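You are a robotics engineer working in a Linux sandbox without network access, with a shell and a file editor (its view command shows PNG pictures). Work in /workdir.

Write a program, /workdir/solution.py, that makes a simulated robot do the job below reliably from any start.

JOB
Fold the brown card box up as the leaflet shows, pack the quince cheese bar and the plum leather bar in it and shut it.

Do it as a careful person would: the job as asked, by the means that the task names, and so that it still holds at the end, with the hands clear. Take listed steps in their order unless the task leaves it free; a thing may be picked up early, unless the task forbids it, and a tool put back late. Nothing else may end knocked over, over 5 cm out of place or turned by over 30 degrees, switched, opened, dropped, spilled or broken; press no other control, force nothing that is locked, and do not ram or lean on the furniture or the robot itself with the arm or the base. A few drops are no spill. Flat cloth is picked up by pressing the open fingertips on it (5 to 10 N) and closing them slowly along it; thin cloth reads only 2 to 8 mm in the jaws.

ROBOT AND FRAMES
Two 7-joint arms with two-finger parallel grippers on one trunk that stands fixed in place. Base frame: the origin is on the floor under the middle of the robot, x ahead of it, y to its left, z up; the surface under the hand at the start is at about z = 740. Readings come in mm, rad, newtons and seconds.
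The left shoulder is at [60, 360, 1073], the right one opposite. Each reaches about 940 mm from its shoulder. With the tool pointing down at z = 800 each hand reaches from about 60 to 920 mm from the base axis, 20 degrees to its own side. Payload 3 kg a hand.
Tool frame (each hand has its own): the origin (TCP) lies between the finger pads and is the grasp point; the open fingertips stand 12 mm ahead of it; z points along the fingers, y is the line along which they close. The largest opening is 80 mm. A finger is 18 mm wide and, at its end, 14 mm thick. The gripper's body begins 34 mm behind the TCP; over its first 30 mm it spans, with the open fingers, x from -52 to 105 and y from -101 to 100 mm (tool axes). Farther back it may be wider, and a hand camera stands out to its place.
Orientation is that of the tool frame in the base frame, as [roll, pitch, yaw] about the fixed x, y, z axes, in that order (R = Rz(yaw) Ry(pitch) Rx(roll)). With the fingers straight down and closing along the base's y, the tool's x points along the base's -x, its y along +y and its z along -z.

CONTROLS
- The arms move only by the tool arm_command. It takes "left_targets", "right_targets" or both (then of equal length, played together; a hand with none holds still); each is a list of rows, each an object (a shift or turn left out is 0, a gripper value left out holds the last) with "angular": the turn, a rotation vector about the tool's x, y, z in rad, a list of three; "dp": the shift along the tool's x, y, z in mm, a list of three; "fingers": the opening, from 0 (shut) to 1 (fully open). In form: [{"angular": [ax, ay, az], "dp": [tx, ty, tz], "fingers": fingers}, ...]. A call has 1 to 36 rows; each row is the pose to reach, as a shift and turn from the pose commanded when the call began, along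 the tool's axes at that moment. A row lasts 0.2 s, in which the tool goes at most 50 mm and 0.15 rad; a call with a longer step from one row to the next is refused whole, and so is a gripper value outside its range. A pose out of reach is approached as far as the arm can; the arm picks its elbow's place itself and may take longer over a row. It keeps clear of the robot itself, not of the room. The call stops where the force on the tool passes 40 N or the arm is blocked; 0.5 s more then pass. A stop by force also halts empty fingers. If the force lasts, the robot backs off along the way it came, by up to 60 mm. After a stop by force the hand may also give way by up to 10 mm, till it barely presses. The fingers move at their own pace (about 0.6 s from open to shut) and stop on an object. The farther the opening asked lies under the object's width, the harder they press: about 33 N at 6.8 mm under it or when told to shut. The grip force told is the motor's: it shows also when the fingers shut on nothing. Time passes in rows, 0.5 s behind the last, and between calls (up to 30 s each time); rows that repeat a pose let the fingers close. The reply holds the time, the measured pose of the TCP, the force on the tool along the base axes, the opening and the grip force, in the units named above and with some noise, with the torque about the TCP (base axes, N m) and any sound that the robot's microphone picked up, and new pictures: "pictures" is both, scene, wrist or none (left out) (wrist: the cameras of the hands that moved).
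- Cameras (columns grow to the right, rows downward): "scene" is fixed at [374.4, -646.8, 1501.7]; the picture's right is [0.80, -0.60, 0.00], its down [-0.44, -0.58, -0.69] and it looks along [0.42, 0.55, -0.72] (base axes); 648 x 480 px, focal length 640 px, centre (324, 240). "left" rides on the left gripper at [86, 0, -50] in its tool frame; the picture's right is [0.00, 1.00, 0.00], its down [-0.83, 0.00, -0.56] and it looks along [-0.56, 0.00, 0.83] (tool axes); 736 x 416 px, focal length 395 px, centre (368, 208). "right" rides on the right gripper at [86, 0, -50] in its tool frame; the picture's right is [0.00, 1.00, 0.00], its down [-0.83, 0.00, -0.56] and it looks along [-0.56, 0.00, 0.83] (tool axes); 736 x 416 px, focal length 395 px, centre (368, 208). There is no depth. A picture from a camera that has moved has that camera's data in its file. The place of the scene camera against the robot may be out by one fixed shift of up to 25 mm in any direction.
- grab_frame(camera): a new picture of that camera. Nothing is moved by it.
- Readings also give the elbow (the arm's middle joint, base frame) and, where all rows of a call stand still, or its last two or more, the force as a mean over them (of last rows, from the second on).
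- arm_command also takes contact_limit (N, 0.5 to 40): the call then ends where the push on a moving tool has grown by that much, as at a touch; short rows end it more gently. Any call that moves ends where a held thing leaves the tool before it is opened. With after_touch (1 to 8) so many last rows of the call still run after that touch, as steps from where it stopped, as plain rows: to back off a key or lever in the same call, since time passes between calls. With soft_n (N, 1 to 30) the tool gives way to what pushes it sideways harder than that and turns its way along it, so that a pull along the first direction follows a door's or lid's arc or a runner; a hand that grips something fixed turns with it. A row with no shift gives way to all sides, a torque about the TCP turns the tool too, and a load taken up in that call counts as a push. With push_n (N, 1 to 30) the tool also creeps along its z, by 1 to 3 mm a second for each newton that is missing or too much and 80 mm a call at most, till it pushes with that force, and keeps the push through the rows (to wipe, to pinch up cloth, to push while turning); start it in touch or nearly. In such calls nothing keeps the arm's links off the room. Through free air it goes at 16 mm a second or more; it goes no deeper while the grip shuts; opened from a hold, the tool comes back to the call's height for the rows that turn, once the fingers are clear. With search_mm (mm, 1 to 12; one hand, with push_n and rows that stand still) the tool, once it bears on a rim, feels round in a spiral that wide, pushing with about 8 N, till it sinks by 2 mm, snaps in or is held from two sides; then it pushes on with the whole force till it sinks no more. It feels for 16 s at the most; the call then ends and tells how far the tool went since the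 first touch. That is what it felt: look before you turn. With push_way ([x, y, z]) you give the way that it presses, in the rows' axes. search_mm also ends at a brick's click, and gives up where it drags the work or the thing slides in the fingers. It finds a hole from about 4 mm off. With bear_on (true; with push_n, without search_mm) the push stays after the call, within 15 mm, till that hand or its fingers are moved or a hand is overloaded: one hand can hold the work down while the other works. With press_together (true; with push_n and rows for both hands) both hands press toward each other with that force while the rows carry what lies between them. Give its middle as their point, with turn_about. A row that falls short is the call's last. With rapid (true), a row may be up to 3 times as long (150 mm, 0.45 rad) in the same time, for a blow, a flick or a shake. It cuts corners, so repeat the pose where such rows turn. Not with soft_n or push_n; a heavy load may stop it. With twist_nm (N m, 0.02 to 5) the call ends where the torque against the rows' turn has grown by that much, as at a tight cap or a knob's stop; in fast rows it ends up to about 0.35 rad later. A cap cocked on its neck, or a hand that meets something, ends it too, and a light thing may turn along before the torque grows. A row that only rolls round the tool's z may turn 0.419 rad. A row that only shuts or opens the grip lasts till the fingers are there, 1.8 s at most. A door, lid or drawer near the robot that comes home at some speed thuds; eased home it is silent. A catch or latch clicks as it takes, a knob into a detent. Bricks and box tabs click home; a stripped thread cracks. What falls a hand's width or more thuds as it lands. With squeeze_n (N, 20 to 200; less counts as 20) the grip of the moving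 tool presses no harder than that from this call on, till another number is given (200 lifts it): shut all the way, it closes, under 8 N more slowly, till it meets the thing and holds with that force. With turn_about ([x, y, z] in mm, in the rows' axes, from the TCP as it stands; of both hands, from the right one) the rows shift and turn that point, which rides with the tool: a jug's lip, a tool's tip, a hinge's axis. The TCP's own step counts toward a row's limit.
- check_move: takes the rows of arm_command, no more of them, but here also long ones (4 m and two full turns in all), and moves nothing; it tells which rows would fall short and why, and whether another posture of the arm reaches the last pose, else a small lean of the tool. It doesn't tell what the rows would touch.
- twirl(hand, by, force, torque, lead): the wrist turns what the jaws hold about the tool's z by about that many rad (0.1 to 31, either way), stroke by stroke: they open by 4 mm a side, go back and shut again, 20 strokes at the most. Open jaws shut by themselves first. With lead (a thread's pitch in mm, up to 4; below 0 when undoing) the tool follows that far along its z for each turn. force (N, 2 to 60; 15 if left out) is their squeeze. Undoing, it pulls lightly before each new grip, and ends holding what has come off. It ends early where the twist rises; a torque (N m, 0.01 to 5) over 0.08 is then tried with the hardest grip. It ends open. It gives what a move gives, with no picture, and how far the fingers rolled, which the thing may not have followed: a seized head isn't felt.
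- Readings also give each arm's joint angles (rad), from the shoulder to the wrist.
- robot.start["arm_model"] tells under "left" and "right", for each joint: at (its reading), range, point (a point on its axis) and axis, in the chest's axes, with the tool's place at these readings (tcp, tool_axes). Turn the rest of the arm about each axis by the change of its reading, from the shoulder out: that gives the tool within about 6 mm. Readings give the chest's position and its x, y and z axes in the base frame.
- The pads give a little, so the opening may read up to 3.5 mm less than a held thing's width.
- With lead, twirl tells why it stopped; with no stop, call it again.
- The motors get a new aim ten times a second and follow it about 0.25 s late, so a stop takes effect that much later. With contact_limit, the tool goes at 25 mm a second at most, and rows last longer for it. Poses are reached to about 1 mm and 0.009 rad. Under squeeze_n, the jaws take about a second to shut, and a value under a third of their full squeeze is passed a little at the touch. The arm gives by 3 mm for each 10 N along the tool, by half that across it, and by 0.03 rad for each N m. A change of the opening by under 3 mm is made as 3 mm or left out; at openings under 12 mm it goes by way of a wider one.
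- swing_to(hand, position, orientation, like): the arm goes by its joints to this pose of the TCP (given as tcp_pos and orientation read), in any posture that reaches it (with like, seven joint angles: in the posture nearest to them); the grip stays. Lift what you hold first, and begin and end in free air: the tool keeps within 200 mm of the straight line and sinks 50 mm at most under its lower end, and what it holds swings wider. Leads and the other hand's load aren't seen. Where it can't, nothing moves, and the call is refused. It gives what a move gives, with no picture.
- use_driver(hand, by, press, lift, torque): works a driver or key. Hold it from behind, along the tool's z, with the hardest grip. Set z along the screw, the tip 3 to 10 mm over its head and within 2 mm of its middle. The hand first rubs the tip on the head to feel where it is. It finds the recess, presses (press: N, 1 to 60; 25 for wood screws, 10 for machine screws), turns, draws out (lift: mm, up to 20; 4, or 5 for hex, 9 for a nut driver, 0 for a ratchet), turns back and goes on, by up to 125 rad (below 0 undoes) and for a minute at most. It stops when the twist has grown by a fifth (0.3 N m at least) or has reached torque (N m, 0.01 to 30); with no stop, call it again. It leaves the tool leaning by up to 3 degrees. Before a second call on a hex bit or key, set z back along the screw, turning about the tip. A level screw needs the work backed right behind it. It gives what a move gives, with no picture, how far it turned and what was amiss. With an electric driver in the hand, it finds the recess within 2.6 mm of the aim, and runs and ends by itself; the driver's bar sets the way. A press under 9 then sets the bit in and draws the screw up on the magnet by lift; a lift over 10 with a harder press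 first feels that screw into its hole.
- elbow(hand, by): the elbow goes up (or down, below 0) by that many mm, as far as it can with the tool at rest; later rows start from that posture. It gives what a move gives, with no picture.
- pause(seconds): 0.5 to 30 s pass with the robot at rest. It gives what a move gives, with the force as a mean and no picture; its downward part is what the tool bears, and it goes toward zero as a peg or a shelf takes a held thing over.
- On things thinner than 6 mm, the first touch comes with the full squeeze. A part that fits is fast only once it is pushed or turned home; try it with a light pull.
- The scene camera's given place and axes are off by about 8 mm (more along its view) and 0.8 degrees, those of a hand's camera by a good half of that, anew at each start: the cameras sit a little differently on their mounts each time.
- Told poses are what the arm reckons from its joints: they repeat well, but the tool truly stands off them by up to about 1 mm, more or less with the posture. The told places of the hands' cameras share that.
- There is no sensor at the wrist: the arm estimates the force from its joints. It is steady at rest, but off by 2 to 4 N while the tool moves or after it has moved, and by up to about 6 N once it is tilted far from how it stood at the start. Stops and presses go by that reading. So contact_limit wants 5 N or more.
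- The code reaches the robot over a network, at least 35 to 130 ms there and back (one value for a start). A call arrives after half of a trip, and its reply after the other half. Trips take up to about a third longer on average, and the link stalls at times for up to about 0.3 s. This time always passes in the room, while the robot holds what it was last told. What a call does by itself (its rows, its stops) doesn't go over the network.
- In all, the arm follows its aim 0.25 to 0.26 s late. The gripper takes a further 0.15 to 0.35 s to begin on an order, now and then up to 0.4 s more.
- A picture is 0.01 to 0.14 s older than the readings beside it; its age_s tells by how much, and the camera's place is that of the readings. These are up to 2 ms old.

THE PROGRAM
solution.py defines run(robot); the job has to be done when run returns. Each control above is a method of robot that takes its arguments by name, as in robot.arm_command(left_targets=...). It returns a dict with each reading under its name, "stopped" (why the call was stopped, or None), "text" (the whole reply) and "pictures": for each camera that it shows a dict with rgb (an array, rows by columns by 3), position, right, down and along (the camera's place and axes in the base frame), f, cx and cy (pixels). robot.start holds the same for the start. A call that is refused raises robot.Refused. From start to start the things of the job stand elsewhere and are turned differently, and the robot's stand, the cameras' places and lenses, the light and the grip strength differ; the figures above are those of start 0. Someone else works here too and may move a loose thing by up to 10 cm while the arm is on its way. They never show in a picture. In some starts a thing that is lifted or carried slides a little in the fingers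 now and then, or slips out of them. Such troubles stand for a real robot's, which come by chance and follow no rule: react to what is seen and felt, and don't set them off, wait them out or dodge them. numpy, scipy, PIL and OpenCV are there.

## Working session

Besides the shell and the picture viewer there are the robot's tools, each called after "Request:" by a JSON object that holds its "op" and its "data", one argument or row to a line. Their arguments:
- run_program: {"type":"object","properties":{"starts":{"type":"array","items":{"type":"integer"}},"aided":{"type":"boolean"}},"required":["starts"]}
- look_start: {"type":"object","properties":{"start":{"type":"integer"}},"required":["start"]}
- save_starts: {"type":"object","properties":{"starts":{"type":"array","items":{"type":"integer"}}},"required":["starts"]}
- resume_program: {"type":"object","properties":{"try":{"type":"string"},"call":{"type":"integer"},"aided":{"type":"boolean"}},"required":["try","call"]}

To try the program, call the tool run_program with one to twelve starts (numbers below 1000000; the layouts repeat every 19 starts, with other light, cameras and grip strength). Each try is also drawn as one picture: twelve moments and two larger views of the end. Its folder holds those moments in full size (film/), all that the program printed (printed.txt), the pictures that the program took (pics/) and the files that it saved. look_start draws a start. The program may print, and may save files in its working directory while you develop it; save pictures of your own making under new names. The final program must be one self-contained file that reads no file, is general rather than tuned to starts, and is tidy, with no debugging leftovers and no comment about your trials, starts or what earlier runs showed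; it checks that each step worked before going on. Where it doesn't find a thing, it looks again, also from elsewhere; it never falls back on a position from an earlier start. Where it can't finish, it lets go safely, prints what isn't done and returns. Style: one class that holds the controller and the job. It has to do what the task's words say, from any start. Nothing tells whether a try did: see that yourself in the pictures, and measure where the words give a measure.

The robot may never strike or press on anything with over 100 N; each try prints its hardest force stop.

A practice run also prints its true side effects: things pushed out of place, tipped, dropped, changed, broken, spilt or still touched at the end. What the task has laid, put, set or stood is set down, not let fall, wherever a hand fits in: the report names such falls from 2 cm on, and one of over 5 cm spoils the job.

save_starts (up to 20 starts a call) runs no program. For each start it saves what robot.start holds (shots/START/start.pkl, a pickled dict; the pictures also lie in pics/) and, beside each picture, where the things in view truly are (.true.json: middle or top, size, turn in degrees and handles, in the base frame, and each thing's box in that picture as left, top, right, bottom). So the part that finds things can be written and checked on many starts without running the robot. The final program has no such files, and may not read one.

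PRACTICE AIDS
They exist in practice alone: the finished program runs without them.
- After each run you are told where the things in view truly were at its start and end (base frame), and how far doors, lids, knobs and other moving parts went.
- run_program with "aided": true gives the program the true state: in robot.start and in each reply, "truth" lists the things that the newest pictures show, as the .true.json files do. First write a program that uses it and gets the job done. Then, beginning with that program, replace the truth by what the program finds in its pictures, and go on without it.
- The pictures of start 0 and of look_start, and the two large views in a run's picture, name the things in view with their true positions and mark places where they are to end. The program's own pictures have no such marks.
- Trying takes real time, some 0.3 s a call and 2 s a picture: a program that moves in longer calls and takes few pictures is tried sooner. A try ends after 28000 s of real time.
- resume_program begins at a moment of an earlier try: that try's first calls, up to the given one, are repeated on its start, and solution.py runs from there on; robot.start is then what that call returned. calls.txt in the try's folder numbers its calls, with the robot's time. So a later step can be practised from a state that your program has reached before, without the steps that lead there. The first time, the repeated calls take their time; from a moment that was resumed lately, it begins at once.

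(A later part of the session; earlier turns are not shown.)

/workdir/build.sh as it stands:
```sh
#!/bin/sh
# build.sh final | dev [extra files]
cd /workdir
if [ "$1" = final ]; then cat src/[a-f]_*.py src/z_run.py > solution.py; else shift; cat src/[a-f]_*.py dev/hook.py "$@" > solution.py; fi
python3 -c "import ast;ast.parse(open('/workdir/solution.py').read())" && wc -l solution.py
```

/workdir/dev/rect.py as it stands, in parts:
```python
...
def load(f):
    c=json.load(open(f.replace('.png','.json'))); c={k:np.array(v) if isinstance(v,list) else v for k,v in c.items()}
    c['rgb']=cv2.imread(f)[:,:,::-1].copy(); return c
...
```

```bash
cd /workdir; cat src/f_pack.py src/z_run.py; cat dev/hook.py
```

```text
    # ------------------------------------------------------------------ the bars

    def rake(self, bar):
        """Draws a bar that lies too far off for an upright grip toward the left arm, with a fingertip on it."""
        point = vec(bar['x'], bar['y'], 0)
        left_line = self.reach('left', point)
        hand = min(SIDE, key=lambda hand: np.linalg.norm(self.reach(hand, point)))
        line = self.reach(hand, point)
        tilt = np.interp(np.linalg.norm(line), (780, 815, 845, 865, 885), (0, 10, 20, 30, 38))
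        turn = axes(unit(line) * sin(tilt) - Z * cos(tilt), vec(cos(15), -sin(15), 0))
        start = point - 4 * unit(line) + Z * (TABLE + 16.5 + abs(turn[2, :2]) @ (9, 14)) - 12 * turn[:, 2]
        end = start - unit(left_line) * (np.linalg.norm(left_line) - 725)
        self.rest(OTHER[hand])
        self.move(hand, *self.over(hand, (start + 50 * Z - 60 * unit(line), turn, 0), 170), (start + 10 * Z, turn, 0))
        self.move(hand, (start, turn, 0), (start, turn, 0), stride=5)
        self.move(hand, (end, turn, 0), stride=12)
        self.move(hand, self.raised(hand, 50))
        bar['x'], bar['y'] = end[:2] + 12 * turn[:2, 2]

    def in_box(self, bar):
        """A bar's x and y in the box frame."""
        return (spin(Z, -self.state['yaw']) @ vec(bar['x'] - self.state['x'], bar['y'] - self.state['y'], 0))[:2]

    def carry_bar(self, name, goal, clear):
        """Takes a bar up by that much and sets it down where goal() tells."""
        hand, bar = 'left', self.bars[name]

        def pose(place, up, opening):
            level = 3 * (max(abs(self.in_box(place))) < 85)
            heading = wrap(place['yaw'] + 60, 180) - 60
            return vec(place['x'], place['y'], TABLE + level + 20 + up), spin(Z, heading) @ DOWN, opening

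        def set_down(place):
            self.move(hand, *self.over(hand, pose(place, 8, 0), 20 + clear), pose(place, 0, 0), squeeze_n=20)
            self.move(hand, pose(place, 0, 55))
            self.move(hand, pose(place, 80, 55), squeeze_n=200)
            self.bars[name] = dict(place)

        wide = 58 if max(abs(self.in_box(bar))) < 85 else 70
        self.move(hand, *self.over(hand, pose(bar, 30, wide), 120), pose(bar, 0, wide))
        self.move(hand, pose(bar, 0, 0), squeeze_n=20)
        if not 43 < self.opening(hand) < 53:
            raise Hitch(f'the {name} is not in the fingers')
        try:
            place = goal()
            self.move(hand, *self.over(hand, pose(place, clear - 3, 0), 20 + clear), squeeze_n=20)
            place = goal()
            if np.linalg.norm(self.reach(hand, (place['x'], place['y']))) > 785:
                raise Hitch(f'the place for the {name} is out of reach')
            set_down(place)
        except Hitch:
            self.bars[name] = dict(bar, x=self.aim[hand][0][0], y=self.aim[hand][0][1])
            if self.opening(hand) > 40 and self.reply[hand + '_finger_force'] > 8:
                set_down(bar)
            raise

    def put_bar(self, name, goal, slack, clear):
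        """Brings a bar to where goal() tells, within this slack across and along it."""
        for _ in range(8):
            try:
                place, bar = goal(), self.find_bar(name)
                off = spin(Z, -place['yaw']) @ vec(bar['x'] - place['x'], bar['y'] - place['y'], 0)
                if (abs(off[1]) < slack and abs(off[0]) < 1.6 * slack and bar['misfit'] < 2.5
                        and abs(wrap(bar['yaw'] - place['yaw'], 180)) < slack):
                    return
                if np.linalg.norm(self.reach('left', (bar['x'], bar['y']))) > 790:
                    self.rake(bar)
                else:
                    self.carry_bar(name, goal, clear)
            except Hitch as trouble:
                print(f'Moving the {name}:', trouble)
                self.withdraw()
        raise Stuck(f'the {name} is not in its place')

    def park_bars(self):
        """Lays the bars side by side beyond the room that the folding needs."""
        spots = [{'x': self.edge + inset, 'y': min(self.table_end - 68, 325), 'yaw': 90} for inset in (178, 263)]
        for name in BARS:
            if name not in self.bars:
                self.find_bar(name)
        names = sorted(BARS, key=lambda name: np.linalg.norm(self.reach('left', (self.bars[name]['x'], self.bars[name]['y']))))
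        second = self.bars[names[1]]
        spots.sort(key=lambda spot: -math.hypot(spot['x'] - second['x'], spot['y'] - second['y']))
        for name, spot in zip(names, spots):
            self.put_bar(name, lambda: spot, 15, 26)

    def pack(self, name, x, place):
        def goal():
            self.look('right', 400)
            middle = self.at((x, -5, 0), -Z, Y)[0]
            return {'x': middle[0], 'y': middle[1], 'yaw': self.state['yaw'] + 90}

        self.step('the box is not ready for packing', ('right', 400), lambda _: self.is_at(*place), place, None)
        self.put_bar(name, goal, 8, 62)

    # ------------------------------------------------------------------ shutting

    def shut(self):
        """The left hand swings the lid up; the right lowers it while the left turns the flap in."""
        back, lid, flap = (self.state.get(name, 0) for name in ('back', 'lid', 'flap'))
        flap = max(flap, 75 - back - lid)

        def on_flap(t, opening, out=0):
            angles = {'back': back + (90 - back) * min(1.15 * t, 1), 'lid': lid + (35 - lid) * t ** 3,
                      'flap': flap + (50 - flap) * t}
            return self.at((-30, -315.6 - out, 1.5), Y, -X, opening, 'flap', angles)

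        def astride(gap):
            """One finger behind the back wall, the other on the lid, which is open by gap degrees."""
            along, up, closing = vec(cos(gap), sin(gap)), vec(-sin(gap), cos(gap)), vec(cos(25), sin(25))
            y, z = vec(-86.5, 49.7) + 56.9 * along + (1.5 + max(0, 14 * sin(gap - 25))) * up - 30 * closing
            return self.at((30, y, z), vec(0, sin(25), -cos(25)), -X, 60)

        def guide(y, z):
            """The shut fingers' inner corner at this point."""
            return self.at((0, y + 9 * cos(10), z - 9 * sin(10)), vec(0, -sin(10), -cos(10)), Y, 0)

        def lower(gaps, enough):
            for gap in gaps:
                self.move('right', astride(gap), stride=2)
                if self.measured('right')[0][2] < astride(enough)[0][2]:
                    break

        self.move('left', *self.over('left', on_flap(0, 56, 55), 130 + 2 * back), on_flap(0, 56))
        self.pinch('left', on_flap(0, 0))
        self.move('left', *[on_flap(t, 0) for t in np.linspace(0, 1, 16)[1:]])
        self.check_pinch('left')
        self.state.update(back=86, lid=39, flap=52)
        self.look_unmoved('right', 330)
        position, turn, _ = astride(55)
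        self.move('right', *self.over('right', (position + vec(0, -60, 10), turn, 60), 140), astride(55))
        self.move('left', *[on_flap(1, 40)] * 3, on_flap(1, 40, 60))
        self.move('right', *[astride(gap) for gap in (50, 45, 40, 35, 30, 25, 21, 17)], stride=4)
        self.move('left', on_flap(1, 40, 120), *self.over('left', guide(150, 150), 150), guide(112, 72))
        self.move('left', guide(98, 70), guide(85, 62), guide(73, 57), stride=5)
        lower((13, 10, 7, 4, 1), 9.5)
        self.move('left', guide(100, 62))
        lower((3, 0, -3), 1.5)
        self.move('left', guide(140, 80))
        self.move('right', (self.aim['right'][0] + vec(0, -100, 160), turn, None))
        self.state.update(back=88, lid=92, flap=87)

    def press_lid(self):
        above, pressing = (self.at((0, 55, z), -Z, Y, 50) for z in (90, 49))
        self.move('left', *self.over('left', above, 120))
        self.move('left', pressing, pressing, stride=5)
        self.move('left', above)

    def lid_gap(self):
        return 180 - self.state.get('back', 0) - self.state.get('lid', 0)

    # ------------------------------------------------------------------ the job

    def step(self, lack, sight, done, place, action):
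        """Looks, brings the box to the step's place and acts, till a look shows that the step is done."""
        hand, tries = sight[0], 3
        for _ in range(12):
            try:
                self.rest(OTHER[hand])
                if done(self.look(*sight)):
                    return
                if not tries:
                    break
                if self.is_at(*place):
                    action()
                    tries -= 1
                else:
                    self.bring(hand, *place)
            except Hitch as trouble:
                print(f'While {lack}:', trouble)
                self.withdraw()
        raise Stuck(lack)

    def stand_up(self, hand, name, place):
        """Bends a side or wing at the table's edge and presses it over till it stays upright."""
        y, grip, narrowest, least = (0, 22, 24, 77) if name[0] == 'side' else (-232, 18, 13, 90)
        sight = hand, 190 - y, {name: (0, 102)}, 30 * name[1]
        self.step(f'a {name[0]} is not bent', sight, lambda _: self.state[name] > 40, place,
                  lambda: self.bend_up(hand, name, y, grip))
        self.step(f'a {name[0]} does not stand', sight, lambda _: self.state[name] > least, place,
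                  lambda: self.press_over(hand, name, y, narrowest))

    def fold_tray(self):
        self.stand_up('right', ('side', -1), (87, -160, 0, 10))
        self.stand_up('right', ('side', 1), (87, -180, -180, 10))
        place = 52, -60, -180, 6
        for hand, e in (('right', 1), ('left', -1)):
            self.step('the ears are not folded in', (hand, 215), lambda view: not self.open_ears(view, e), place,
                      lambda: self.fold_ears(hand, e))
        self.step('the front wall is not raised', ('right', 240, {'front': (0, 90)}), lambda _: self.state['front'] > 19,
                  place, lambda: self.lift('right', 'front', 'front', 78.5, 121.5, 15, 58, 30))
        self.step('the front wall is not locked', ('right', 215, {'front': (15, 93)}), lambda _: self.state['front'] > 80,
                  (52, -60, -180, 12), self.roll_front)
        self.step('the back wall is not creased', ('left', 330), lambda _: 'back' in self.creased, place, self.crease_back)

    def fold_lid(self):
        self.step('the flap is not bent', ('left', 410, {'back': (0, 30), 'flap': (0, 75)}),
                  lambda _: self.state['flap'] > 38, (48, -60, -180, 6),
                  lambda: self.lift('left', 'flap', 'flap', 61, -321.6, 15, 88, 50))
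        self.stand_up('left', ('wing', 1), (87, -80, -180, 10))
        self.stand_up('right', ('wing', -1), (87, 80, 0, 10))

    def pack_and_shut(self):
        for name, x in zip(BARS, (-35, 35)):
            self.pack(name, x, (87, 80, 0, 20))
        self.step('the box is not shut', ('left', 190, {'lid': (0, 96), 'back': (0, 90)}, 0, 280),
                  lambda _: self.lid_gap() < 5, (90, 190, 0, 12),
                  lambda: self.press_lid() if self.lid_gap() < 15 else self.shut())

    def find_everything(self):
        for _ in range(3):
            try:
                return self.survey()
            except Hitch as trouble:
                print('While looking round:', trouble)
        raise Stuck('the flat box cannot be found')

    def work(self):
        stages = [('finding the things', self.find_everything), ('making room', self.park_bars),
                  ('folding the tray', self.fold_tray), ('folding the lid', self.fold_lid),
                  ('packing and shutting', self.pack_and_shut)]
        try:
            while stages:
                stages[0][1]()
                stages.pop(0)
            print('The box is folded, packed and shut.')
        except (Stuck, Hitch) as trouble:
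            print(f'Given up: {trouble}. Not done:', ', '.join(name for name, _ in stages))
            self.withdraw()
        for hand in SIDE:
            try:
                self.rest(hand)
            except Hitch as trouble:
                print('While clearing the hands,', trouble)


def run(robot):
    BoxPacker(robot).work()


# ---- development only
import pickle, traceback
NAMES = {'front wall': 'front', 'wall top': 'top', 'inner wall': 'inner', 'back wall': 'back', 'lid': 'lid', 'lid flap': 'flap'}
for _w, _s in (('right', -1), ('left', 1)):
    NAMES.update({_w + ' side': ('side', _s), _w + ' lid wing': ('wing', _s), _w + ' front ear': ('ear', _s, 1), _w + ' back ear': ('ear', _s, -1)})
def short(k): return k if isinstance(k, str) else k[0][0] + ''.join('+' if v > 0 else '-' for v in k[1:])
class Spy:
    def __init__(s, robot):
        s.robot = robot; s.start = robot.start; s.Refused = robot.Refused; s.T = {}; s.n = 0; s.log = []; s.note(robot.start)
    def note(s, r):
        for t in r.get('truth') or []: s.T[t['name'].replace('brown card box ', '')] = t
    def __getattr__(s, name):
        def call(**kw):
            r = getattr(s.robot, name)(**kw); s.n += 1; s.note(r)
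            for l in r['text'].split('\n'):
                if any(w in l for w in ('reach', 'heard', 'stopped')): s.say('  !! %d %s' % (s.n, l[:170]), True)
            s.say('    c%d t%.0f ' % (s.n, r['time_s']) + ' '.join('%s%s o%.1f F%s' % (h[0], np.round(r[h + '_tcp_pos']).astype(int).tolist(), r[h + '_opening'], np.round(r[h + '_ft_force']).astype(int).tolist()) for h in SIDE if h + '_targets' in kw)
                  + ' ' + ' '.join('%s=%.0f' % (short(NAMES[k]), t['now']) for k, t in s.T.items() if k in NAMES and abs(t['now']) > 1.5) + (' box%s' % (s.T['brown card box']['centre'] + [s.T['brown card box']['yaw']]) if 'brown card box' in s.T else ''))
            return r
        return call
    def say(s, text, loud=False):
        open('trace.txt', 'a').write(text + '\n')
        if loud: print(text)
class Dev(BoxPacker):
    HELP = True
    def truth(self):
        T = self.robot.T
        if 'brown card box' not in T: return None
        b = T['brown card box']; st = {'x': b['centre'][0], 'y': b['centre'][1], 'yaw': wrap(b['yaw'] - 180)}
        st.update({v: T[k]['now'] for k, v in NAMES.items() if k in T})
        return st
    def picture(self, hand):
        view = super().picture(hand)
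        self.robot.log.append({'n': self.robot.n, 'hand': hand, 'position': view['position'], 'state': dict(self.state), 'truth': self.truth(), 'warmth': dict(self.card_warmth), 'edge': (self.edge, self.table_end),
                               'reply': {k: v for k, v in self.reply.items() if k not in ('pictures', 'text', 'truth')}, 'bars': {n: self.robot.T.get(n) for n in BARS}, 'stack': [f.name for f in traceback.extract_stack()[-6:-1]]})
        return view
    def locate(self, view, loose):
        state, share = super().locate(view, loose)
        self.robot.log[-1].update(loose=loose, result=dict(state), share=share)
        t = self.truth()
        msg = '  look %d %s t%.0f sh%.2f (%.0f %.0f %.1f) ' % (self.robot.n, view['hand'][0], self.reply['time_s'], share, state['x'] - self.edge, state['y'], wrap(state['yaw'])) + ' '.join('%s=%.0f' % (short(k), state[k]) for k in loose)
        if t is None: self.robot.say(msg, share < .8); return state, share
        err = {k: wrap(state.get(k, 0) - t[k]) for k in ('x', 'y', 'yaw', *loose) if k in t}
        bad = share < .66 or any(abs(v) > (3.5 if k in ('x', 'y') else 2 if k == 'yaw' else 6) for k, v in err.items())
        self.robot.say(msg + ' err ' + ' '.join('%s%.1f' % (short(k), v) for k, v in err.items()) + (' BAD' if bad else ''), bad)
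        if bad and self.HELP:
            self.robot.say('     truth ' + ' '.join('%s=%.0f' % (short(k), v) for k, v in t.items() if abs(v) > 2))
            return {**state, **{k: (v if abs(v) > 3 or k in ('x', 'y', 'yaw') else 0) for k, v in t.items()}}, 1
        return state, share
    def ear_angle(self, view, ear):
        a = super().ear_angle(view, ear); t = self.truth()
        self.robot.log[-1].setdefault('ears', []).append(ear)
        if t is None or ear not in t: self.robot.say('  ear %s %.0f' % (short(ear), a)); return a
        self.robot.say('  ear %s %.0f true %.1f' % (short(ear), a, t[ear]), abs(a - t[ear]) > 4)
        return t[ear] if self.HELP else a
    def find_bar(self, name):
        bar = super().find_bar(name); t = self.robot.T.get(name)
        err = (bar['x'] - t['centre'][0], bar['y'] - t['centre'][1], wrap(bar['yaw'] - t['yaw'], 180)) if t else (0, 0, 0)
        self.robot.say('  bar %d %s (%.0f %.0f %.0f) misfit %.1f err %.1f %.1f %.1f' % (self.robot.n, name[0], bar['x'], bar['y'], bar['yaw'], bar['misfit'], *err), max(map(abs, err)) > 3.5)
        return bar
    def survey(self):
        super().survey(); t = self.truth() or self.state
        self.robot.say('survey t%.0f edge %.0f end %.0f err %.1f %.1f %.1f' % (self.reply['time_s'], self.edge, self.table_end, *[wrap(self.state[k] - t[k]) for k in ('x', 'y', 'yaw')]), True)
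    def step(self, lack, *a):
        n = self.robot.n
        super().step(lack, *a); t = self.truth() or self.state
        new = {k: round(v) for k, v in t.items() if k in PANELS}; old = getattr(self, 'shown', {}); self.shown = new
        self.robot.say('ok c%d t%.0f %s | ' % (self.robot.n, self.reply['time_s'], lack.replace(' is not', '').replace(' does not', '').replace('the ', '')) + ' '.join('%s=%d' % (short(k), v) for k, v in new.items() if abs(v - old.get(k, 0)) > 2), True)
        self.keep()
    def keep(self):
        pickle.dump(self.robot.log, open('log.pkl', 'wb'))
        self.marks = getattr(self, 'marks', {}); self.marks[self.robot.n] = {k: getattr(self, k) for k in ('state', 'card_warmth', 'edge', 'table_end', 'bars', 'creased', 'aim')}
        self.marks[self.robot.n] = pickle.loads(pickle.dumps(self.marks[self.robot.n]))
        pickle.dump(self.marks, open('marks.pkl', 'wb'))
def run(robot):
    j = Dev(Spy(robot))
    try: j.work()
    finally: j.keep()
```

```bash
cd /workdir; ./build.sh dev; python3 dev/lay.py | head -30; sed -n 1,80p dev/kin.py; ls runs | tail -5
```

```text
1068 solution.py
 0 box [685.0, -94.0] yaw   25 | q [622.0, 224.0] yaw   64 d 578 | p [845.0, 185.0] yaw   88 d 804 L[640, 263, 987] R[650, -254, 1062] []
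 1 box [676.0, -277.0] yaw  -20 | q [605.0, 43.0] yaw   54 d 630 | p [833.0, 47.0] yaw   43 d 833 L[420, 575, 1024] R[486, -416, 1021] []
 2 box [647.0, -337.0] yaw   -3 | q [622.0, -62.0] yaw   83 d 702 | p [744.0, -57.0] yaw   -7 d 801 L[410, 31, 1079] R[414, -350, 1079] []
 3 box [684.0, -155.0] yaw  -25 | q [582.0, 165.0] yaw   53 d 557 | p [766.0, 89.0] yaw  -74 d 756 L[595, 174, 985] R[465, -283, 1067] []
 4 box [691.0, -253.0] yaw  -25 | q [600.0, 0.0] yaw   23 d 648 | p [768.0, 27.0] yaw   27 d 782 L[420, 576, 1038] R[476, -388, 1056] []
 5 box [702.0, -107.0] yaw   -5 | q [687.0, 233.0] yaw   85 d 639 | p [808.0, 105.0] yaw   -5 d 790 L[588, 248, 1006] R[490, -204, 1060] []
 6 box [675.0, -325.0] yaw  -23 | q [661.0, -36.0] yaw  -21 d 719 | p [848.0, -23.0] yaw   73 d 876 L[552, 37, 1039] R[541, -394, 1064] []
 7 box [701.0, -188.0] yaw    2 | q [660.0, 140.0] yaw   51 d 639 | p [881.0, 165.0] yaw  -64 d 843 L[582, 175, 1070] R[599, -281, 1022] []
 8 box [699.0, -194.0] yaw    0 | q [585.0, 156.0] yaw   87 d 563 | p [702.0, 111.0] yaw   79 d 688 L[581, 263, 1022] R[599, -242, 1003] []
 9 box [701.0, -274.0] yaw  -32 | q [710.0, -15.0] yaw  -58 d 750 | p [911.0, -126.0] yaw  -66 d 979 L[481, 65, 1004] R[444, -279, 1057] []
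10 box [691.0, -227.0] yaw   22 | q [692.0, 91.0] yaw   45 d 686 | p [870.0, 74.0] yaw  -74 d 859 L[545, 102, 1060] R[608, -301, 997] []
11 box [674.0, -275.0] yaw    7 | q [681.0, 17.0] yaw  -25 d 709 | p [819.0, 15.0] yaw   47 d 833 L[423, 571, 1071] R[565, -376, 1065] []
12 box [701.0, -136.0] yaw   -3 | q [732.0, 117.0] yaw   67 d 714 | p [885.0, 94.0] yaw  -69 d 866 L[528, 234, 1017] R[615, -333, 1051] []
13 box [701.0, -147.0] yaw    6 | q [667.0, 112.0] yaw  -58 d 655 | p [899.0, 167.0] yaw   -5 d 860 L[592, 257, 1070] R[585, -282, 992] []
14 box [729.0, -227.0] yaw    1 | q [818.0, 205.0] yaw   -9 d 773 | p [890.0, 91.0] yaw  -19 d 872 L[582, 153, 999] R[549, -253, 983] []
15 box [716.0, -325.0] yaw   -3 | q [699.0, 141.0] yaw   50 d 675 | p [646.0, -64.0] yaw    0 d 723 L[567, 131, 1010] R[524, -407, 1011] []
16 box [715.0, -208.0] yaw   -8 | q [609.0, 119.0] yaw   79 d 599 | p [769.0, 155.0] yaw  -39 d 738 L[526, 166, 1047] R[529, -240, 1059] []
17 box [696.0, -177.0] yaw   -1 | q [634.0, 200.0] yaw   52 d 595 | p [783.0, 111.0] yaw   42 d 764 L[567, 230, 976] R[532, -260, 995] []
18 box [664.0, -221.0] yaw   -9 | q [731.0, 35.0] yaw   -4 d 745 | p [650.0, 201.0] yaw  -37 d 611 L[637, 180, 1081] R[485, -290, 1054] []
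import pickle, numpy as np, math
from scipy.spatial.transform import Rotation as Rot
S=pickle.load(open('/workdir/shots/0/start.pkl','rb'))
def rodr(a,t):
    K=np.array([[0,-a[2],a[1]],[a[2],0,-a[0]],[-a[1],a[0],0]]); return np.eye(3)+math.sin(t)*K+(1-math.cos(t))*K@K
class Arm:
    def __init__(s,h):
        m=S['arm_model'][h]; s.h=h
        s.at=np.array(m['at']); s.rng=np.array(m['range']); o=np.array([0,0,1073.])
        s.pt=np.array(m['point'])+o; s.ax=np.array(m['axis']); s.ax/=np.linalg.norm(s.ax,axis=1)[:,None]
        s.tcp=np.array(m['tcp'])+o; s.R0=Rot.from_matrix(np.array(m['tool_axes']).T).as_matrix()
    def fk(s,q):
        R=np.eye(3); t=np.zeros(3); P=[];A=[]
        for i in range(7):
            p=R@s.pt[i]+t; a=R@s.ax[i]; P.append(p);A.append(a)
            Q=rodr(a,q[i]-s.at[i]); R=Q@R; t=Q@(t-p)+p
        return R@s.tcp+t, R@s.R0, np.array(P), np.array(A)
    def ik(s,p,R,q,it=30):
        q=np.array(q,float)
        for k in range(it):
            pp,RR,P,A=s.fk(q)
            e=np.r_[(p-pp)/300,Rot.from_matrix(R@RR.T).as_rotvec()]
            if np.linalg.norm(e)<3e-4: break
            J=np.vstack([np.cross(A,pp-P).T/300,A.T])
            w=np.ones(7)
            for _ in range(3):
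                Jw=J*w
                dq=w*(Jw.T@np.linalg.solve(Jw@Jw.T+1e-3*np.eye(6),e))
                lo=s.rng[:,0].copy(); lo[3]=0.5
                bad=((q+dq<lo)|(q+dq>s.rng[:,1]))&(w>0)
                if not bad.any(): break
                w[bad]=0
            q=np.clip(q+dq*min(1,0.3/max(1e-9,abs(dq).max())),lo,s.rng[:,1])
        pp,RR,_,_=s.fk(q)
        return q,np.linalg.norm(p-pp),np.linalg.norm(Rot.from_matrix(R@RR.T).as_rotvec())
    def spheres(s,q,opening=0):
        p,R,P,A=s.fk(q); out=[]
        def cap(a,b,r,n,name):
            for t in np.linspace(0,1,n): out.append((*(a+(b-a)*t),r,name))
        cap(P[1],P[2],62,5,0); cap(P[3]-A[3]*55,P[3]+A[3]*55,58,3,1)
        u=A[4]*np.sign(A[4]@(P[4]-P[3])); f0=P[4]-384*u
        cap(f0,f0+u*140,58,3,2)
        side=A[5]*(1 if s.h=='right' else 1)
        cap(f0+u*170+side*55,P[4]+side*75,38,5,3)
        cap(P[4]-side*5,P[4]+side*50,50,2,4)
        z=R[:,2]; top=p-207*z
        cap(top-z*35,top+z*70,47,4,5); cap(P[4],top,48,3,4)
        T=lambda *v:p+R@np.array(v,float)
        cap(T(0,-75,-60),T(0,75,-60),27,7,6); cap(T(0,-72,-85),T(0,72,-85),30,6,6)
        cap(T(86,0,-52),T(92,0,-56),18,2,7); cap(T(30,0,-90),T(86,0,-55),8,5,7)
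        cap(T(-40,0,-70),T(-40,0,-110),12,3,7)
        for sg in (-1,1): cap(T(0,sg*(opening/2+7),3),T(0,sg*(opening/2+14),-30),10,4,8)
        return np.array(out)
ARM={h:Arm(h) for h in ('left','right')}
NAMES=['upper','elbow','fore','fore2','wrist','link7','hand','cam','finger']
def gap(ql,qr,ol=0,orr=0):
    a=ARM['left'].spheres(ql,ol); b=ARM['right'].spheres(qr,orr)
    d=np.linalg.norm(a[:,None,:3]-b[None,:,:3],axis=2)-a[:,None,3]-b[None,:,3]
    i,j=np.unravel_index(d.argmin(),d.shape); return d[i,j],NAMES[int(a[i,4])],NAMES[int(b[j,4])]
class Fake:
    """kinematic stand-in for the robot"""
    class Refused(Exception): pass
    def __init__(s,start=0,box=None):
        import json
        s.start=pickle.load(open(f'/workdir/shots/{start}/start.pkl','rb'))
        s.q={h:np.array(s.start[h+'_joint angles']) for h in ARM}; s.o={h:80. for h in ARM}
        s.pose={h:(np.array(s.start[h+'_tcp_pos']),Rot.from_euler('xyz',s.start[h+'_orientation']).as_matrix()) for h in ARM}
        T={}
        for c in ['scene','left','right']:
            for t in json.load(open(f'/workdir/shots/{start}/pics/000_{c}.true.json'))['things']: T[t['name']]=t
        if box: T['brown card box'].update(centre=[box[0],box[1],741],yaw=180+box[2])
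        s.truth=list(T.values()); s.start['truth']=s.truth; s.t=0; s.n=0; s.verbose=True
    def reply(s,text=''):
        r=dict(s.start); r.update(text=text,stopped=None,time_s=s.t)
        for h in ARM:
            r[h+'_tcp_pos']=s.pose[h][0].tolist(); r[h+'_orientation']=Rot.from_matrix(s.pose[h][1]).as_euler('xyz').tolist(); r[h+'_joint angles']=s.q[h].tolist(); r[h+'_opening']=s.o[h]
        return r
    def arm_command(s,left_targets=None,right_targets=None,**kw):
        rows={h:t for h,t in (('left',left_targets),('right',right_targets)) if t}
        p0=dict(s.pose); n=len(next(iter(rows.values()))); worst=(1e9,); err={h:(0,0) for h in rows}; low={h:(1e9,) for h in rows}; s.n+=1
032_start14
033_start14
034_start14
035_start14
036_start14
```

Request:
{"op": "run_program", "data": {
  "starts": [14,9,2],
  "aided": true
}}

```text
start 14: the program crashed; ended at 5 s after 3 calls; force stops 0; side effects: none; picture: runs/037_start14/film.png
truly, at the start (base frame, mm): brown card box middle [729.0, -227.0, 741.0], turned -179.0 degrees; quince cheese bar middle [818.0, 205.0, 750.0], turned -9.0 degrees; brown card box inside top [729.0, -229.0, 743.0], turned -179.0 degrees; plum leather bar middle [890.0, 91.0, 750.0], turned -19.0 degrees; brown card box right side middle [613.0, -229.0, 741.0], turned to 0.0 degrees (shut 90.0, open 0.0); brown card box right back ear middle [615.0, -339.0, 741.0], turned to 0.0 degrees (shut 90.0, open 0.0); brown card box right front ear middle [612.0, -116.0, 741.0], turned to -0.0 degrees (shut 90.0, open 0.0); brown card box back wall middle [730.0, -338.0, 741.0], turned to -0.0 degrees (shut 90.0, open 0.0); brown card box right lid wing middle [626.0, -448.0, 741.0], turned to 0.0 degrees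 (shut 90.0, open 0.0); brown card box front wall middle [727.0, -116.0, 741.0], turned to -0.0 degrees (shut 90.0, open 0.0); brown card box wall top middle [727.0, -89.0, 741.0], turned to -0.0 degrees (shut 90.0, open 0.0); brown card box inner wall middle [726.0, -62.0, 741.0], turned to 0.0 degrees (shut 90.0, open 0.0); brown card box lid middle [732.0, -443.0, 741.0], turned to 0.0 degrees (shut 90.0, open 0.0); brown card box left side middle [844.0, -225.0, 741.0], turned to 0.0 degrees (shut 90.0, open 0.0); brown card box left back ear middle [846.0, -336.0, 741.0], turned to 0.0 degrees (shut 90.0, open 0.0); brown card box left front ear middle [843.0, -113.0, 741.0], turned to -0.0 degrees (shut 90.0, open 0.0)
truly, at the end (base frame, mm): brown card box middle [729.0, -227.0, 741.0], turned -179.0 degrees; quince cheese bar middle [818.0, 205.0, 750.0], turned -9.0 degrees; brown card box inside top [729.0, -229.0, 743.0], turned -179.0 degrees; plum leather bar middle [890.0, 91.0, 750.0], turned -19.0 degrees; brown card box right side middle [613.0, -229.0, 741.0], turned to 0.0 degrees (shut 90.0, open 0.0); brown card box right back ear middle [615.0, -339.0, 741.0], turned to 0.0 degrees (shut 90.0, open 0.0); brown card box right front ear middle [612.0, -116.0, 741.0], turned to -0.0 degrees (shut 90.0, open 0.0); brown card box right lid wing middle [626.0, -448.0, 741.0], turned to 0.0 degrees (shut 90.0, open 0.0); brown card box back wall middle [730.0, -338.0, 741.0], turned to -0.0 degrees (shut 90.0, open 0.0); brown card box front wall middle [727.0, -116.0, 741.0], turned to -0.0 degrees (shut 90.0, open 0.0); brown card box lid middle [732.0, -443.0, 741.0], turned to 0.0 degrees (shut 90.0, open 0.0); brown card box wall top middle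 [727.0, -89.0, 741.0], turned to -0.0 degrees (shut 90.0, open 0.0); brown card box inner wall middle [726.0, -62.0, 741.0], turned to 0.0 degrees (shut 90.0, open 0.0)
truly, parts that move: brown card box right side turns from 90 (shut) to 0 (open) degrees: 0 at the start, 0 to 0 on the way, 0 at the end; brown card box right back ear turns from 90 (shut) to 0 (open) degrees: 0 at the start, 0 to 0 on the way, 0 at the end; brown card box right front ear turns from 90 (shut) to 0 (open) degrees: -0 at the start, -0 to -0 on the way, -0 at the end; brown card box back wall turns from 90 (shut) to 0 (open) degrees: -0 at the start, -0 to -0 on the way, -0 at the end; brown card box right lid wing turns from 90 (shut) to 0 (open) degrees: 0 at the start, 0 to 0 on the way, 0 at the end; brown card box front wall turns from 90 (shut) to 0 (open) degrees: -0 at the start, -0 to -0 on the way, -0 at the end; brown card box wall top turns from 90 (shut) to 0 (open) degrees: -0 at the start, -0 to -0 on the way, -0 at the end; brown card box inner wall turns from 90 (shut) to 0 (open) degrees: 0 at the start, 0 to 0 on the way, 0 at the end
Traceback (most recent call last):
  File "solution.py", line 1067, in run
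    try: j.work()
         ~~~~~~^^
  File "solution.py", line 978, in work
    stages[0][1]()
    ~~~~~~~~~~~~^^
  File "solution.py", line 967, in find_everything
    return self.survey()
           ~~~~~~~~~~~^^
  File "solution.py", line 1052, in survey
    super().survey(); t = self.truth() or self.state
    ~~~~~~~~~~~~~~^^
  File "solution.py", line 467, in survey
    views = [self.picture('right')]
             ~~~~~~~~~~~~^^^^^^^^^
  File "solution.py", line 1023, in picture
    view = super().picture(hand)
  File "solution.py", line 265, in picture
    self.reply = self.robot.grab_frame(camera=hand)
                 ~~~~~~~~~~~~~~~~~~~~~^^^^^^^^^^^^^
  File "solution.py", line 1007, in call
    s.say('    c%d t%.0f ' % (s.n, r['time_s']) + ' '.join('%s%s o%.1f F%s' % (h[0], np.round(r[h + '_tcp_pos']).astype(int).tolist(), r[h + '_opening'], np.round(r[h + '_ft_force']).astype(int).tolist()) for h in SIDE if h + '_targets' in kw)
                                   ~^^^^^^^^^^
KeyError: 'time_s'

start 9: the program crashed; ended at 5 s after 3 calls; force stops 0; side effects: none; picture: runs/037_start9/film.png
truly, at the start (base frame, mm): brown card box middle [701.0, -274.0, 741.0], turned 148.0 degrees; quince cheese bar middle [710.0, -15.0, 750.0], turned -58.0 degrees; brown card box inside top [700.0, -275.0, 743.0], turned 148.0 degrees; plum leather bar middle [911.0, -126.0, 750.0], turned -66.0 degrees; brown card box right back ear middle [545.0, -307.0, 741.0], turned to 0.0 degrees (shut 90.0, open 0.0); brown card box right lid wing middle [496.0, -405.0, 741.0], turned to 0.0 degrees (shut 90.0, open 0.0); brown card box right side middle [603.0, -213.0, 741.0], turned to 0.0 degrees (shut 90.0, open 0.0); brown card box right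 front ear middle [662.0, -118.0, 741.0], turned to -0.0 degrees (shut 90.0, open 0.0); brown card box back wall middle [643.0, -368.0, 741.0], turned to -0.0 degrees (shut 90.0, open 0.0); brown card box lid middle [587.0, -458.0, 741.0], turned to 0.0 degrees (shut 90.0, open 0.0); brown card box lid flap middle [534.0, -544.0, 741.0], turned to 0.0 degrees (shut 90.0, open 0.0)
truly, at the end (base frame, mm): brown card box middle [701.0, -274.0, 741.0], turned 148.0 degrees; quince cheese bar middle [710.0, -15.0, 750.0], turned -58.0 degrees; brown card box inside top [700.0, -275.0, 743.0], turned 148.0 degrees; plum leather bar middle [911.0, -126.0, 750.0], turned -66.0 degrees; brown card box right back ear middle [545.0, -307.0, 741.0], turned to 0.0 degrees (shut 90.0, open 0.0); brown card box right side middle [603.0, -213.0, 741.0], turned to 0.0 degrees (shut 90.0, open 0.0); brown card box right lid wing middle [496.0, -405.0, 741.0], turned to 0.0 degrees (shut 90.0, open 0.0); brown card box back wall middle [643.0, -368.0, 741.0], turned to -0.0 degrees (shut 90.0, open 0.0); brown card box lid middle [587.0, -458.0, 741.0], turned to 0.0 degrees (shut 90.0, open 0.0); brown card box right front ear middle [662.0, -118.0, 741.0], turned to -0.0 degrees (shut 90.0, open 0.0); brown card box front wall middle [760.0, -180.0, 741.0], turned to -0.0 degrees (shut 90.0, open 0.0); brown card box left back ear middle [741.0, -428.0, 741.0], turned to 0.0 degrees (shut 90.0, open 0.0); brown card box lid flap middle [534.0, -544.0, 741.0], turned to 0.0 degrees (shut 90.0, open 0.0); brown card box wall top middle [774.0, -157.0, 741.0], turned to -0.0 degrees (shut 90.0, open 0.0); brown card box left side middle [800.0, -335.0, 741.0], turned to 0.0 degrees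 (shut 90.0, open 0.0); brown card box left lid wing middle [675.0, -516.0, 741.0], turned to 0.0 degrees (shut 90.0, open 0.0)
truly, parts that move: brown card box right back ear turns from 90 (shut) to 0 (open) degrees: 0 at the start, 0 to 0 on the way, 0 at the end; brown card box right lid wing turns from 90 (shut) to 0 (open) degrees: 0 at the start, 0 to 0 on the way, 0 at the end; brown card box right side turns from 90 (shut) to 0 (open) degrees: 0 at the start, 0 to 0 on the way, 0 at the end; brown card box right front ear turns from 90 (shut) to 0 (open) degrees: -0 at the start, -0 to -0 on the way, -0 at the end; brown card box back wall turns from 90 (shut) to 0 (open) degrees: -0 at the start, -0 to -0 on the way, -0 at the end; brown card box lid turns from 90 (shut) to 0 (open) degrees: 0 at the start, 0 to 0 on the way, 0 at the end; brown card box lid flap turns from 90 (shut) to 0 (open) degrees: 0 at the start, 0 to 0 on the way, 0 at the end; brown card box front wall turns from 90 (shut) to 0 (open) degrees: -0 at the start, -0 to -0 on the way, -0 at the end
Traceback (most recent call last):
  File "solution.py", line 1067, in run
    try: j.work()
         ~~~~~~^^
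  File "solution.py", line 978, in work
    stages[0][1]()
    ~~~~~~~~~~~~^^
  File "solution.py", line 967, in find_everything
    return self.survey()
           ~~~~~~~~~~~^^
  File "solution.py", line 1052, in survey
    super().survey(); t = self.truth() or self.state
    ~~~~~~~~~~~~~~^^
  File "solution.py", line 467, in survey
    views = [self.picture('right')]
             ~~~~~~~~~~~~^^^^^^^^^
  File "solution.py", line 1023, in picture
    view = super().picture(hand)
  File "solution.py", line 265, in picture
    self.reply = self.robot.grab_frame(camera=hand)
                 ~~~~~~~~~~~~~~~~~~~~~^^^^^^^^^^^^^
  File "solution.py", line 1007, in call
    s.say('    c%d t%.0f ' % (s.n, r['time_s']) + ' '.join('%s%s o%.1f F%s' % (h[0], np.round(r[h + '_tcp_pos']).astype(int).tolist(), r[h + '_opening'], np.round(r[h + '_ft_force']).astype(int).tolist()) for h in SIDE if h + '_targets' in kw)
                                   ~^^^^^^^^^^
KeyError: 'time_s'

start 2: the program crashed; ended at 6 s after 3 calls; force stops 0; side effects: none; picture: runs/037_start2/film.png
truly, at the start (base frame, mm): brown card box middle [647.0, -337.0, 741.0], turned 177.0 degrees; quince cheese bar middle [622.0, -62.0, 750.0], turned 83.0 degrees; brown card box inside top [647.0, -339.0, 743.0], turned 177.0 degrees; plum leather bar middle [744.0, -57.0, 750.0], turned 173.0 degrees; brown card box right side middle [532.0, -331.0, 741.0], turned to -0.0 degrees (shut 90.0, open 0.0); brown card box right back ear middle [526.0, -441.0, 741.0], turned to 0.0 degrees (shut 90.0, open 0.0); brown card box right front ear middle [538.0, -219.0, 741.0], turned to -0.0 degrees (shut 90.0, open 0.0); brown card box right lid wing middle [530.0, -551.0, 741.0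], turned to 0.0 degrees (shut 90.0, open 0.0); brown card box back wall middle [641.0, -448.0, 741.0], turned to -0.0 degrees (shut 90.0, open 0.0); brown card box front wall middle [653.0, -227.0, 741.0], turned to -0.0 degrees (shut 90.0, open 0.0); brown card box wall top middle [655.0, -199.0, 741.0], turned to -0.0 degrees (shut 90.0, open 0.0)
truly, at the end (base frame, mm): brown card box middle [647.0, -337.0, 741.0], turned 177.0 degrees; quince cheese bar middle [622.0, -62.0, 750.0], turned 83.0 degrees; brown card box inside top [647.0, -339.0, 743.0], turned 177.0 degrees; plum leather bar middle [744.0, -57.0, 750.0], turned 173.0 degrees; brown card box right side middle [532.0, -331.0, 741.0], turned to -0.0 degrees (shut 90.0, open 0.0); brown card box right front ear middle [538.0, -219.0, 741.0], turned to -0.0 degrees (shut 90.0, open 0.0); brown card box front wall middle [653.0, -227.0, 741.0], turned to -0.0 degrees (shut 90.0, open 0.0); brown card box wall top middle [655.0, -199.0, 741.0], turned to -0.0 degrees (shut 90.0, open 0.0); brown card box inner wall middle [656.0, -173.0, 741.0], turned to 0.0 degrees (shut 90.0, open 0.0); brown card box right back ear middle [526.0, -441.0, 741.0], turned to 0.0 degrees (shut 90.0, open 0.0); brown card box back wall middle [641.0, -448.0, 741.0], turned to -0.0 degrees (shut 90.0, open 0.0); brown card box left side middle [763.0, -344.0, 741.0], turned to 0.0 degrees (shut 90.0, open 0.0); brown card box left front ear middle [769.0, -231.0, 741.0], turned to -0.0 degrees (shut 90.0, open 0.0); brown card box right lid wing middle [530.0, -551.0, 741.0], turned to 0.0 degrees (shut 90.0, open 0.0); brown card box left back ear middle [757.0, -454.0, 741.0], turned to 0.0 degrees (shut 90.0, open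 0.0); brown card box lid middle [636.0, -553.0, 741.0], turned to 0.0 degrees (shut 90.0, open 0.0)
truly, parts that move: brown card box right side turns from 90 (shut) to 0 (open) degrees: -0 at the start, -0 to -0 on the way, -0 at the end; brown card box right back ear turns from 90 (shut) to 0 (open) degrees: 0 at the start, 0 to 0 on the way, 0 at the end; brown card box right front ear turns from 90 (shut) to 0 (open) degrees: -0 at the start, -0 to -0 on the way, -0 at the end; brown card box right lid wing turns from 90 (shut) to 0 (open) degrees: 0 at the start, 0 to 0 on the way, 0 at the end; brown card box back wall turns from 90 (shut) to 0 (open) degrees: -0 at the start, -0 to -0 on the way, -0 at the end; brown card box front wall turns from 90 (shut) to 0 (open) degrees: -0 at the start, -0 to -0 on the way, -0 at the end; brown card box wall top turns from 90 (shut) to 0 (open) degrees: -0 at the start, -0 to -0 on the way, -0 at the end; brown card box inner wall turns from 90 (shut) to 0 (open) degrees: 0 at the start, 0 to 0 on the way, 0 at the end
Traceback (most recent call last):
  File "solution.py", line 1067, in run
    try: j.work()
         ~~~~~~^^
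  File "solution.py", line 978, in work
    stages[0][1]()
    ~~~~~~~~~~~~^^
  File "solution.py", line 967, in find_everything
    return self.survey()
           ~~~~~~~~~~~^^
  File "solution.py", line 1052, in survey
    super().survey(); t = self.truth() or self.state
    ~~~~~~~~~~~~~~^^
  File "solution.py", line 467, in survey
    views = [self.picture('right')]
             ~~~~~~~~~~~~^^^^^^^^^
  File "solution.py", line 1023, in picture
    view = super().picture(hand)
  File "solution.py", line 265, in picture
    self.reply = self.robot.grab_frame(camera=hand)
                 ~~~~~~~~~~~~~~~~~~~~~^^^^^^^^^^^^^
  File "solution.py", line 1007, in call
    s.say('    c%d t%.0f ' % (s.n, r['time_s']) + ' '.join('%s%s o%.1f F%s' % (h[0], np.round(r[h + '_tcp_pos']).astype(int).tolist(), r[h + '_opening'], np.round(r[h + '_ft_force']).astype(int).tolist()) for h in SIDE if h + '_targets' in kw)
                                   ~^^^^^^^^^^
KeyError: 'time_s'
```

```bash
cd /workdir; sed -n 80,140p dev/kin.py; ls runs/037_start14 runs/037_start14/pics; cat runs/037_start14/calls.txt; cat runs/037_start14/pics/*.json | head -40; python3 -c "
import pickle;s=pickle.load(open('shots/0/start.pkl','rb'));print(s.keys());print({k:(type(v),getattr(v,'shape',None)) for k,v in s['pictures']['left'].items()})"
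```

```text
        p0=dict(s.pose); n=len(next(iter(rows.values()))); worst=(1e9,); err={h:(0,0) for h in rows}; low={h:(1e9,) for h in rows}; s.n+=1
        assert n<=36
        for i in range(n):
            for h,t in rows.items():
                w=t[i]; p=p0[h][0]+p0[h][1]@np.array(w.get('dp',[0,0,0])); R=p0[h][1]@Rot.from_rotvec(w.get('angular',[0,0,0])).as_matrix()
                if 'fingers' in w: s.o[h]=80*w['fingers']
                s.q[h],e,ea=ARM[h].ik(p,R,s.q[h]); s.pose[h]=(p,R); err[h]=max(err[h],(e,ea))
                sp=ARM[h].spheres(s.q[h],s.o[h]); sp=sp[(sp[:,4]<8)&(sp[:,0]+sp[:,3]>505)]
                if len(sp): k=(sp[:,2]-sp[:,3]).argmin(); low[h]=min(low[h],(sp[k,2]-sp[k,3]-740,NAMES[int(sp[k,4])]))
            worst=min(worst,gap(s.q['left'],s.q['right'],s.o['left'],s.o['right'])+(i,))
        s.t+=0.2*n+0.6
        msg=''
        if worst[0]<35: msg+=' GAP %.0f %s-%s row %d'%worst
        for h in rows:
            if err[h][0]>1.5 or err[h][1]>0.01: msg+=' %s SHORT %.0f %.2f'%(h,*err[h])
            if low[h][0]<8: msg+=' %s LOW %.0f %s'%(h,*low[h])
            m=np.minimum(s.q[h]-ARM[h].rng[:,0],ARM[h].rng[:,1]-s.q[h]); m[3]=min(m[3],s.q[h][3]-0.5)
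            if m.min()<0.15: msg+=' %s LIMIT j%d %s'%(h,m.argmin()+1,np.round(s.q[h],2).tolist())
        if msg and s.verbose: print('   [fake call %d]'%s.n,msg)
        return s.reply()
    def swing_to(s,hand,position,orientation,like=None):
        R=Rot.from_euler('xyz',orientation).as_matrix(); p=np.array(position)
        s.q[hand],e,ea=ARM[hand].ik(p,R,like if like is not None else s.q[hand],200); s.pose[hand]=(p,R); s.t+=3
        if e>1: print('   swing SHORT',e)
        return s.reply()
    def pause(s,seconds): s.t+=seconds; return s.reply()
    def grab_frame(s,camera): return s.reply()
runs/037_start14:
calls.txt
film
film.png
log.pkl
marks.pkl
pics
printed.txt
solution.py
trace.txt

runs/037_start14/pics:
000_left.json
000_left.png
000_right.json
000_right.png
000_scene.json
000_scene.png
004_right.json
004_right.png
1 3.6 s arm_command
2 5.3 s arm_command
3 5.4 s grab_frame
{"position": [496.1, 152.4, 1048.9], "right": [-0.0009, 1.0, 0.0002], "down": [0.8273, 0.0006, 0.5618], "along": [0.5618, 0.0007, -0.8273], "f": 394.6, "cx": 368.0, "cy": 208.0, "age_s": 0.017}{"position": [463.6, -254.4, 1033.3], "right": [-0.0003, 1.0, 0.0003], "down": [0.8274, -0.0, 0.5615], "along": [0.5615, 0.0005, -0.8274], "f": 394.6, "cx": 368.0, "cy": 208.0, "age_s": 0.02}{"position": [460.9, -795.7, 1442.6], "right": [0.9063, -0.4225, 0.0], "down": [-0.2863, -0.6142, -0.7354], "along": [0.3107, 0.6665, -0.6776], "f": 477.2, "cx": 324.0, "cy": 240.0, "age_s": 0.025}{"position": [453.6, -281.7, 1120.6], "right": [0.0002, 1.0, 0.0005], "down": [0.8277, -0.0005, 0.5612], "along": [0.5612, 0.0003, -0.8277], "f": 394.6, "cx": 368.0, "cy": 208.0, "age_s": 0.022}dict_keys(['stopped', 'text', 'time_s', 'left_tcp_pos', 'left_orientation', 'left_ft_force', 'left_ft_torque', 'left_opening',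 'left_finger_force', 'left_joint angles', 'left_elbow', 'right_tcp_pos', 'right_orientation', 'right_ft_force', 'right_ft_torque', 'right_opening', 'right_finger_force', 'right_joint angles', 'right_elbow', 'chest position', 'chest axes', 'pictures', 'arm_model'])
{'position': (<class 'numpy.ndarray'>, (3,)), 'right': (<class 'numpy.ndarray'>, (3,)), 'down': (<class 'numpy.ndarray'>, (3,)), 'along': (<class 'numpy.ndarray'>, (3,)), 'f': (<class 'float'>, None), 'cx': (<class 'float'>, None), 'cy': (<class 'float'>, None), 'age_s': (<class 'float'>, None), 'rgb': (<class 'numpy.ndarray'>, (416, 736, 3))}
```

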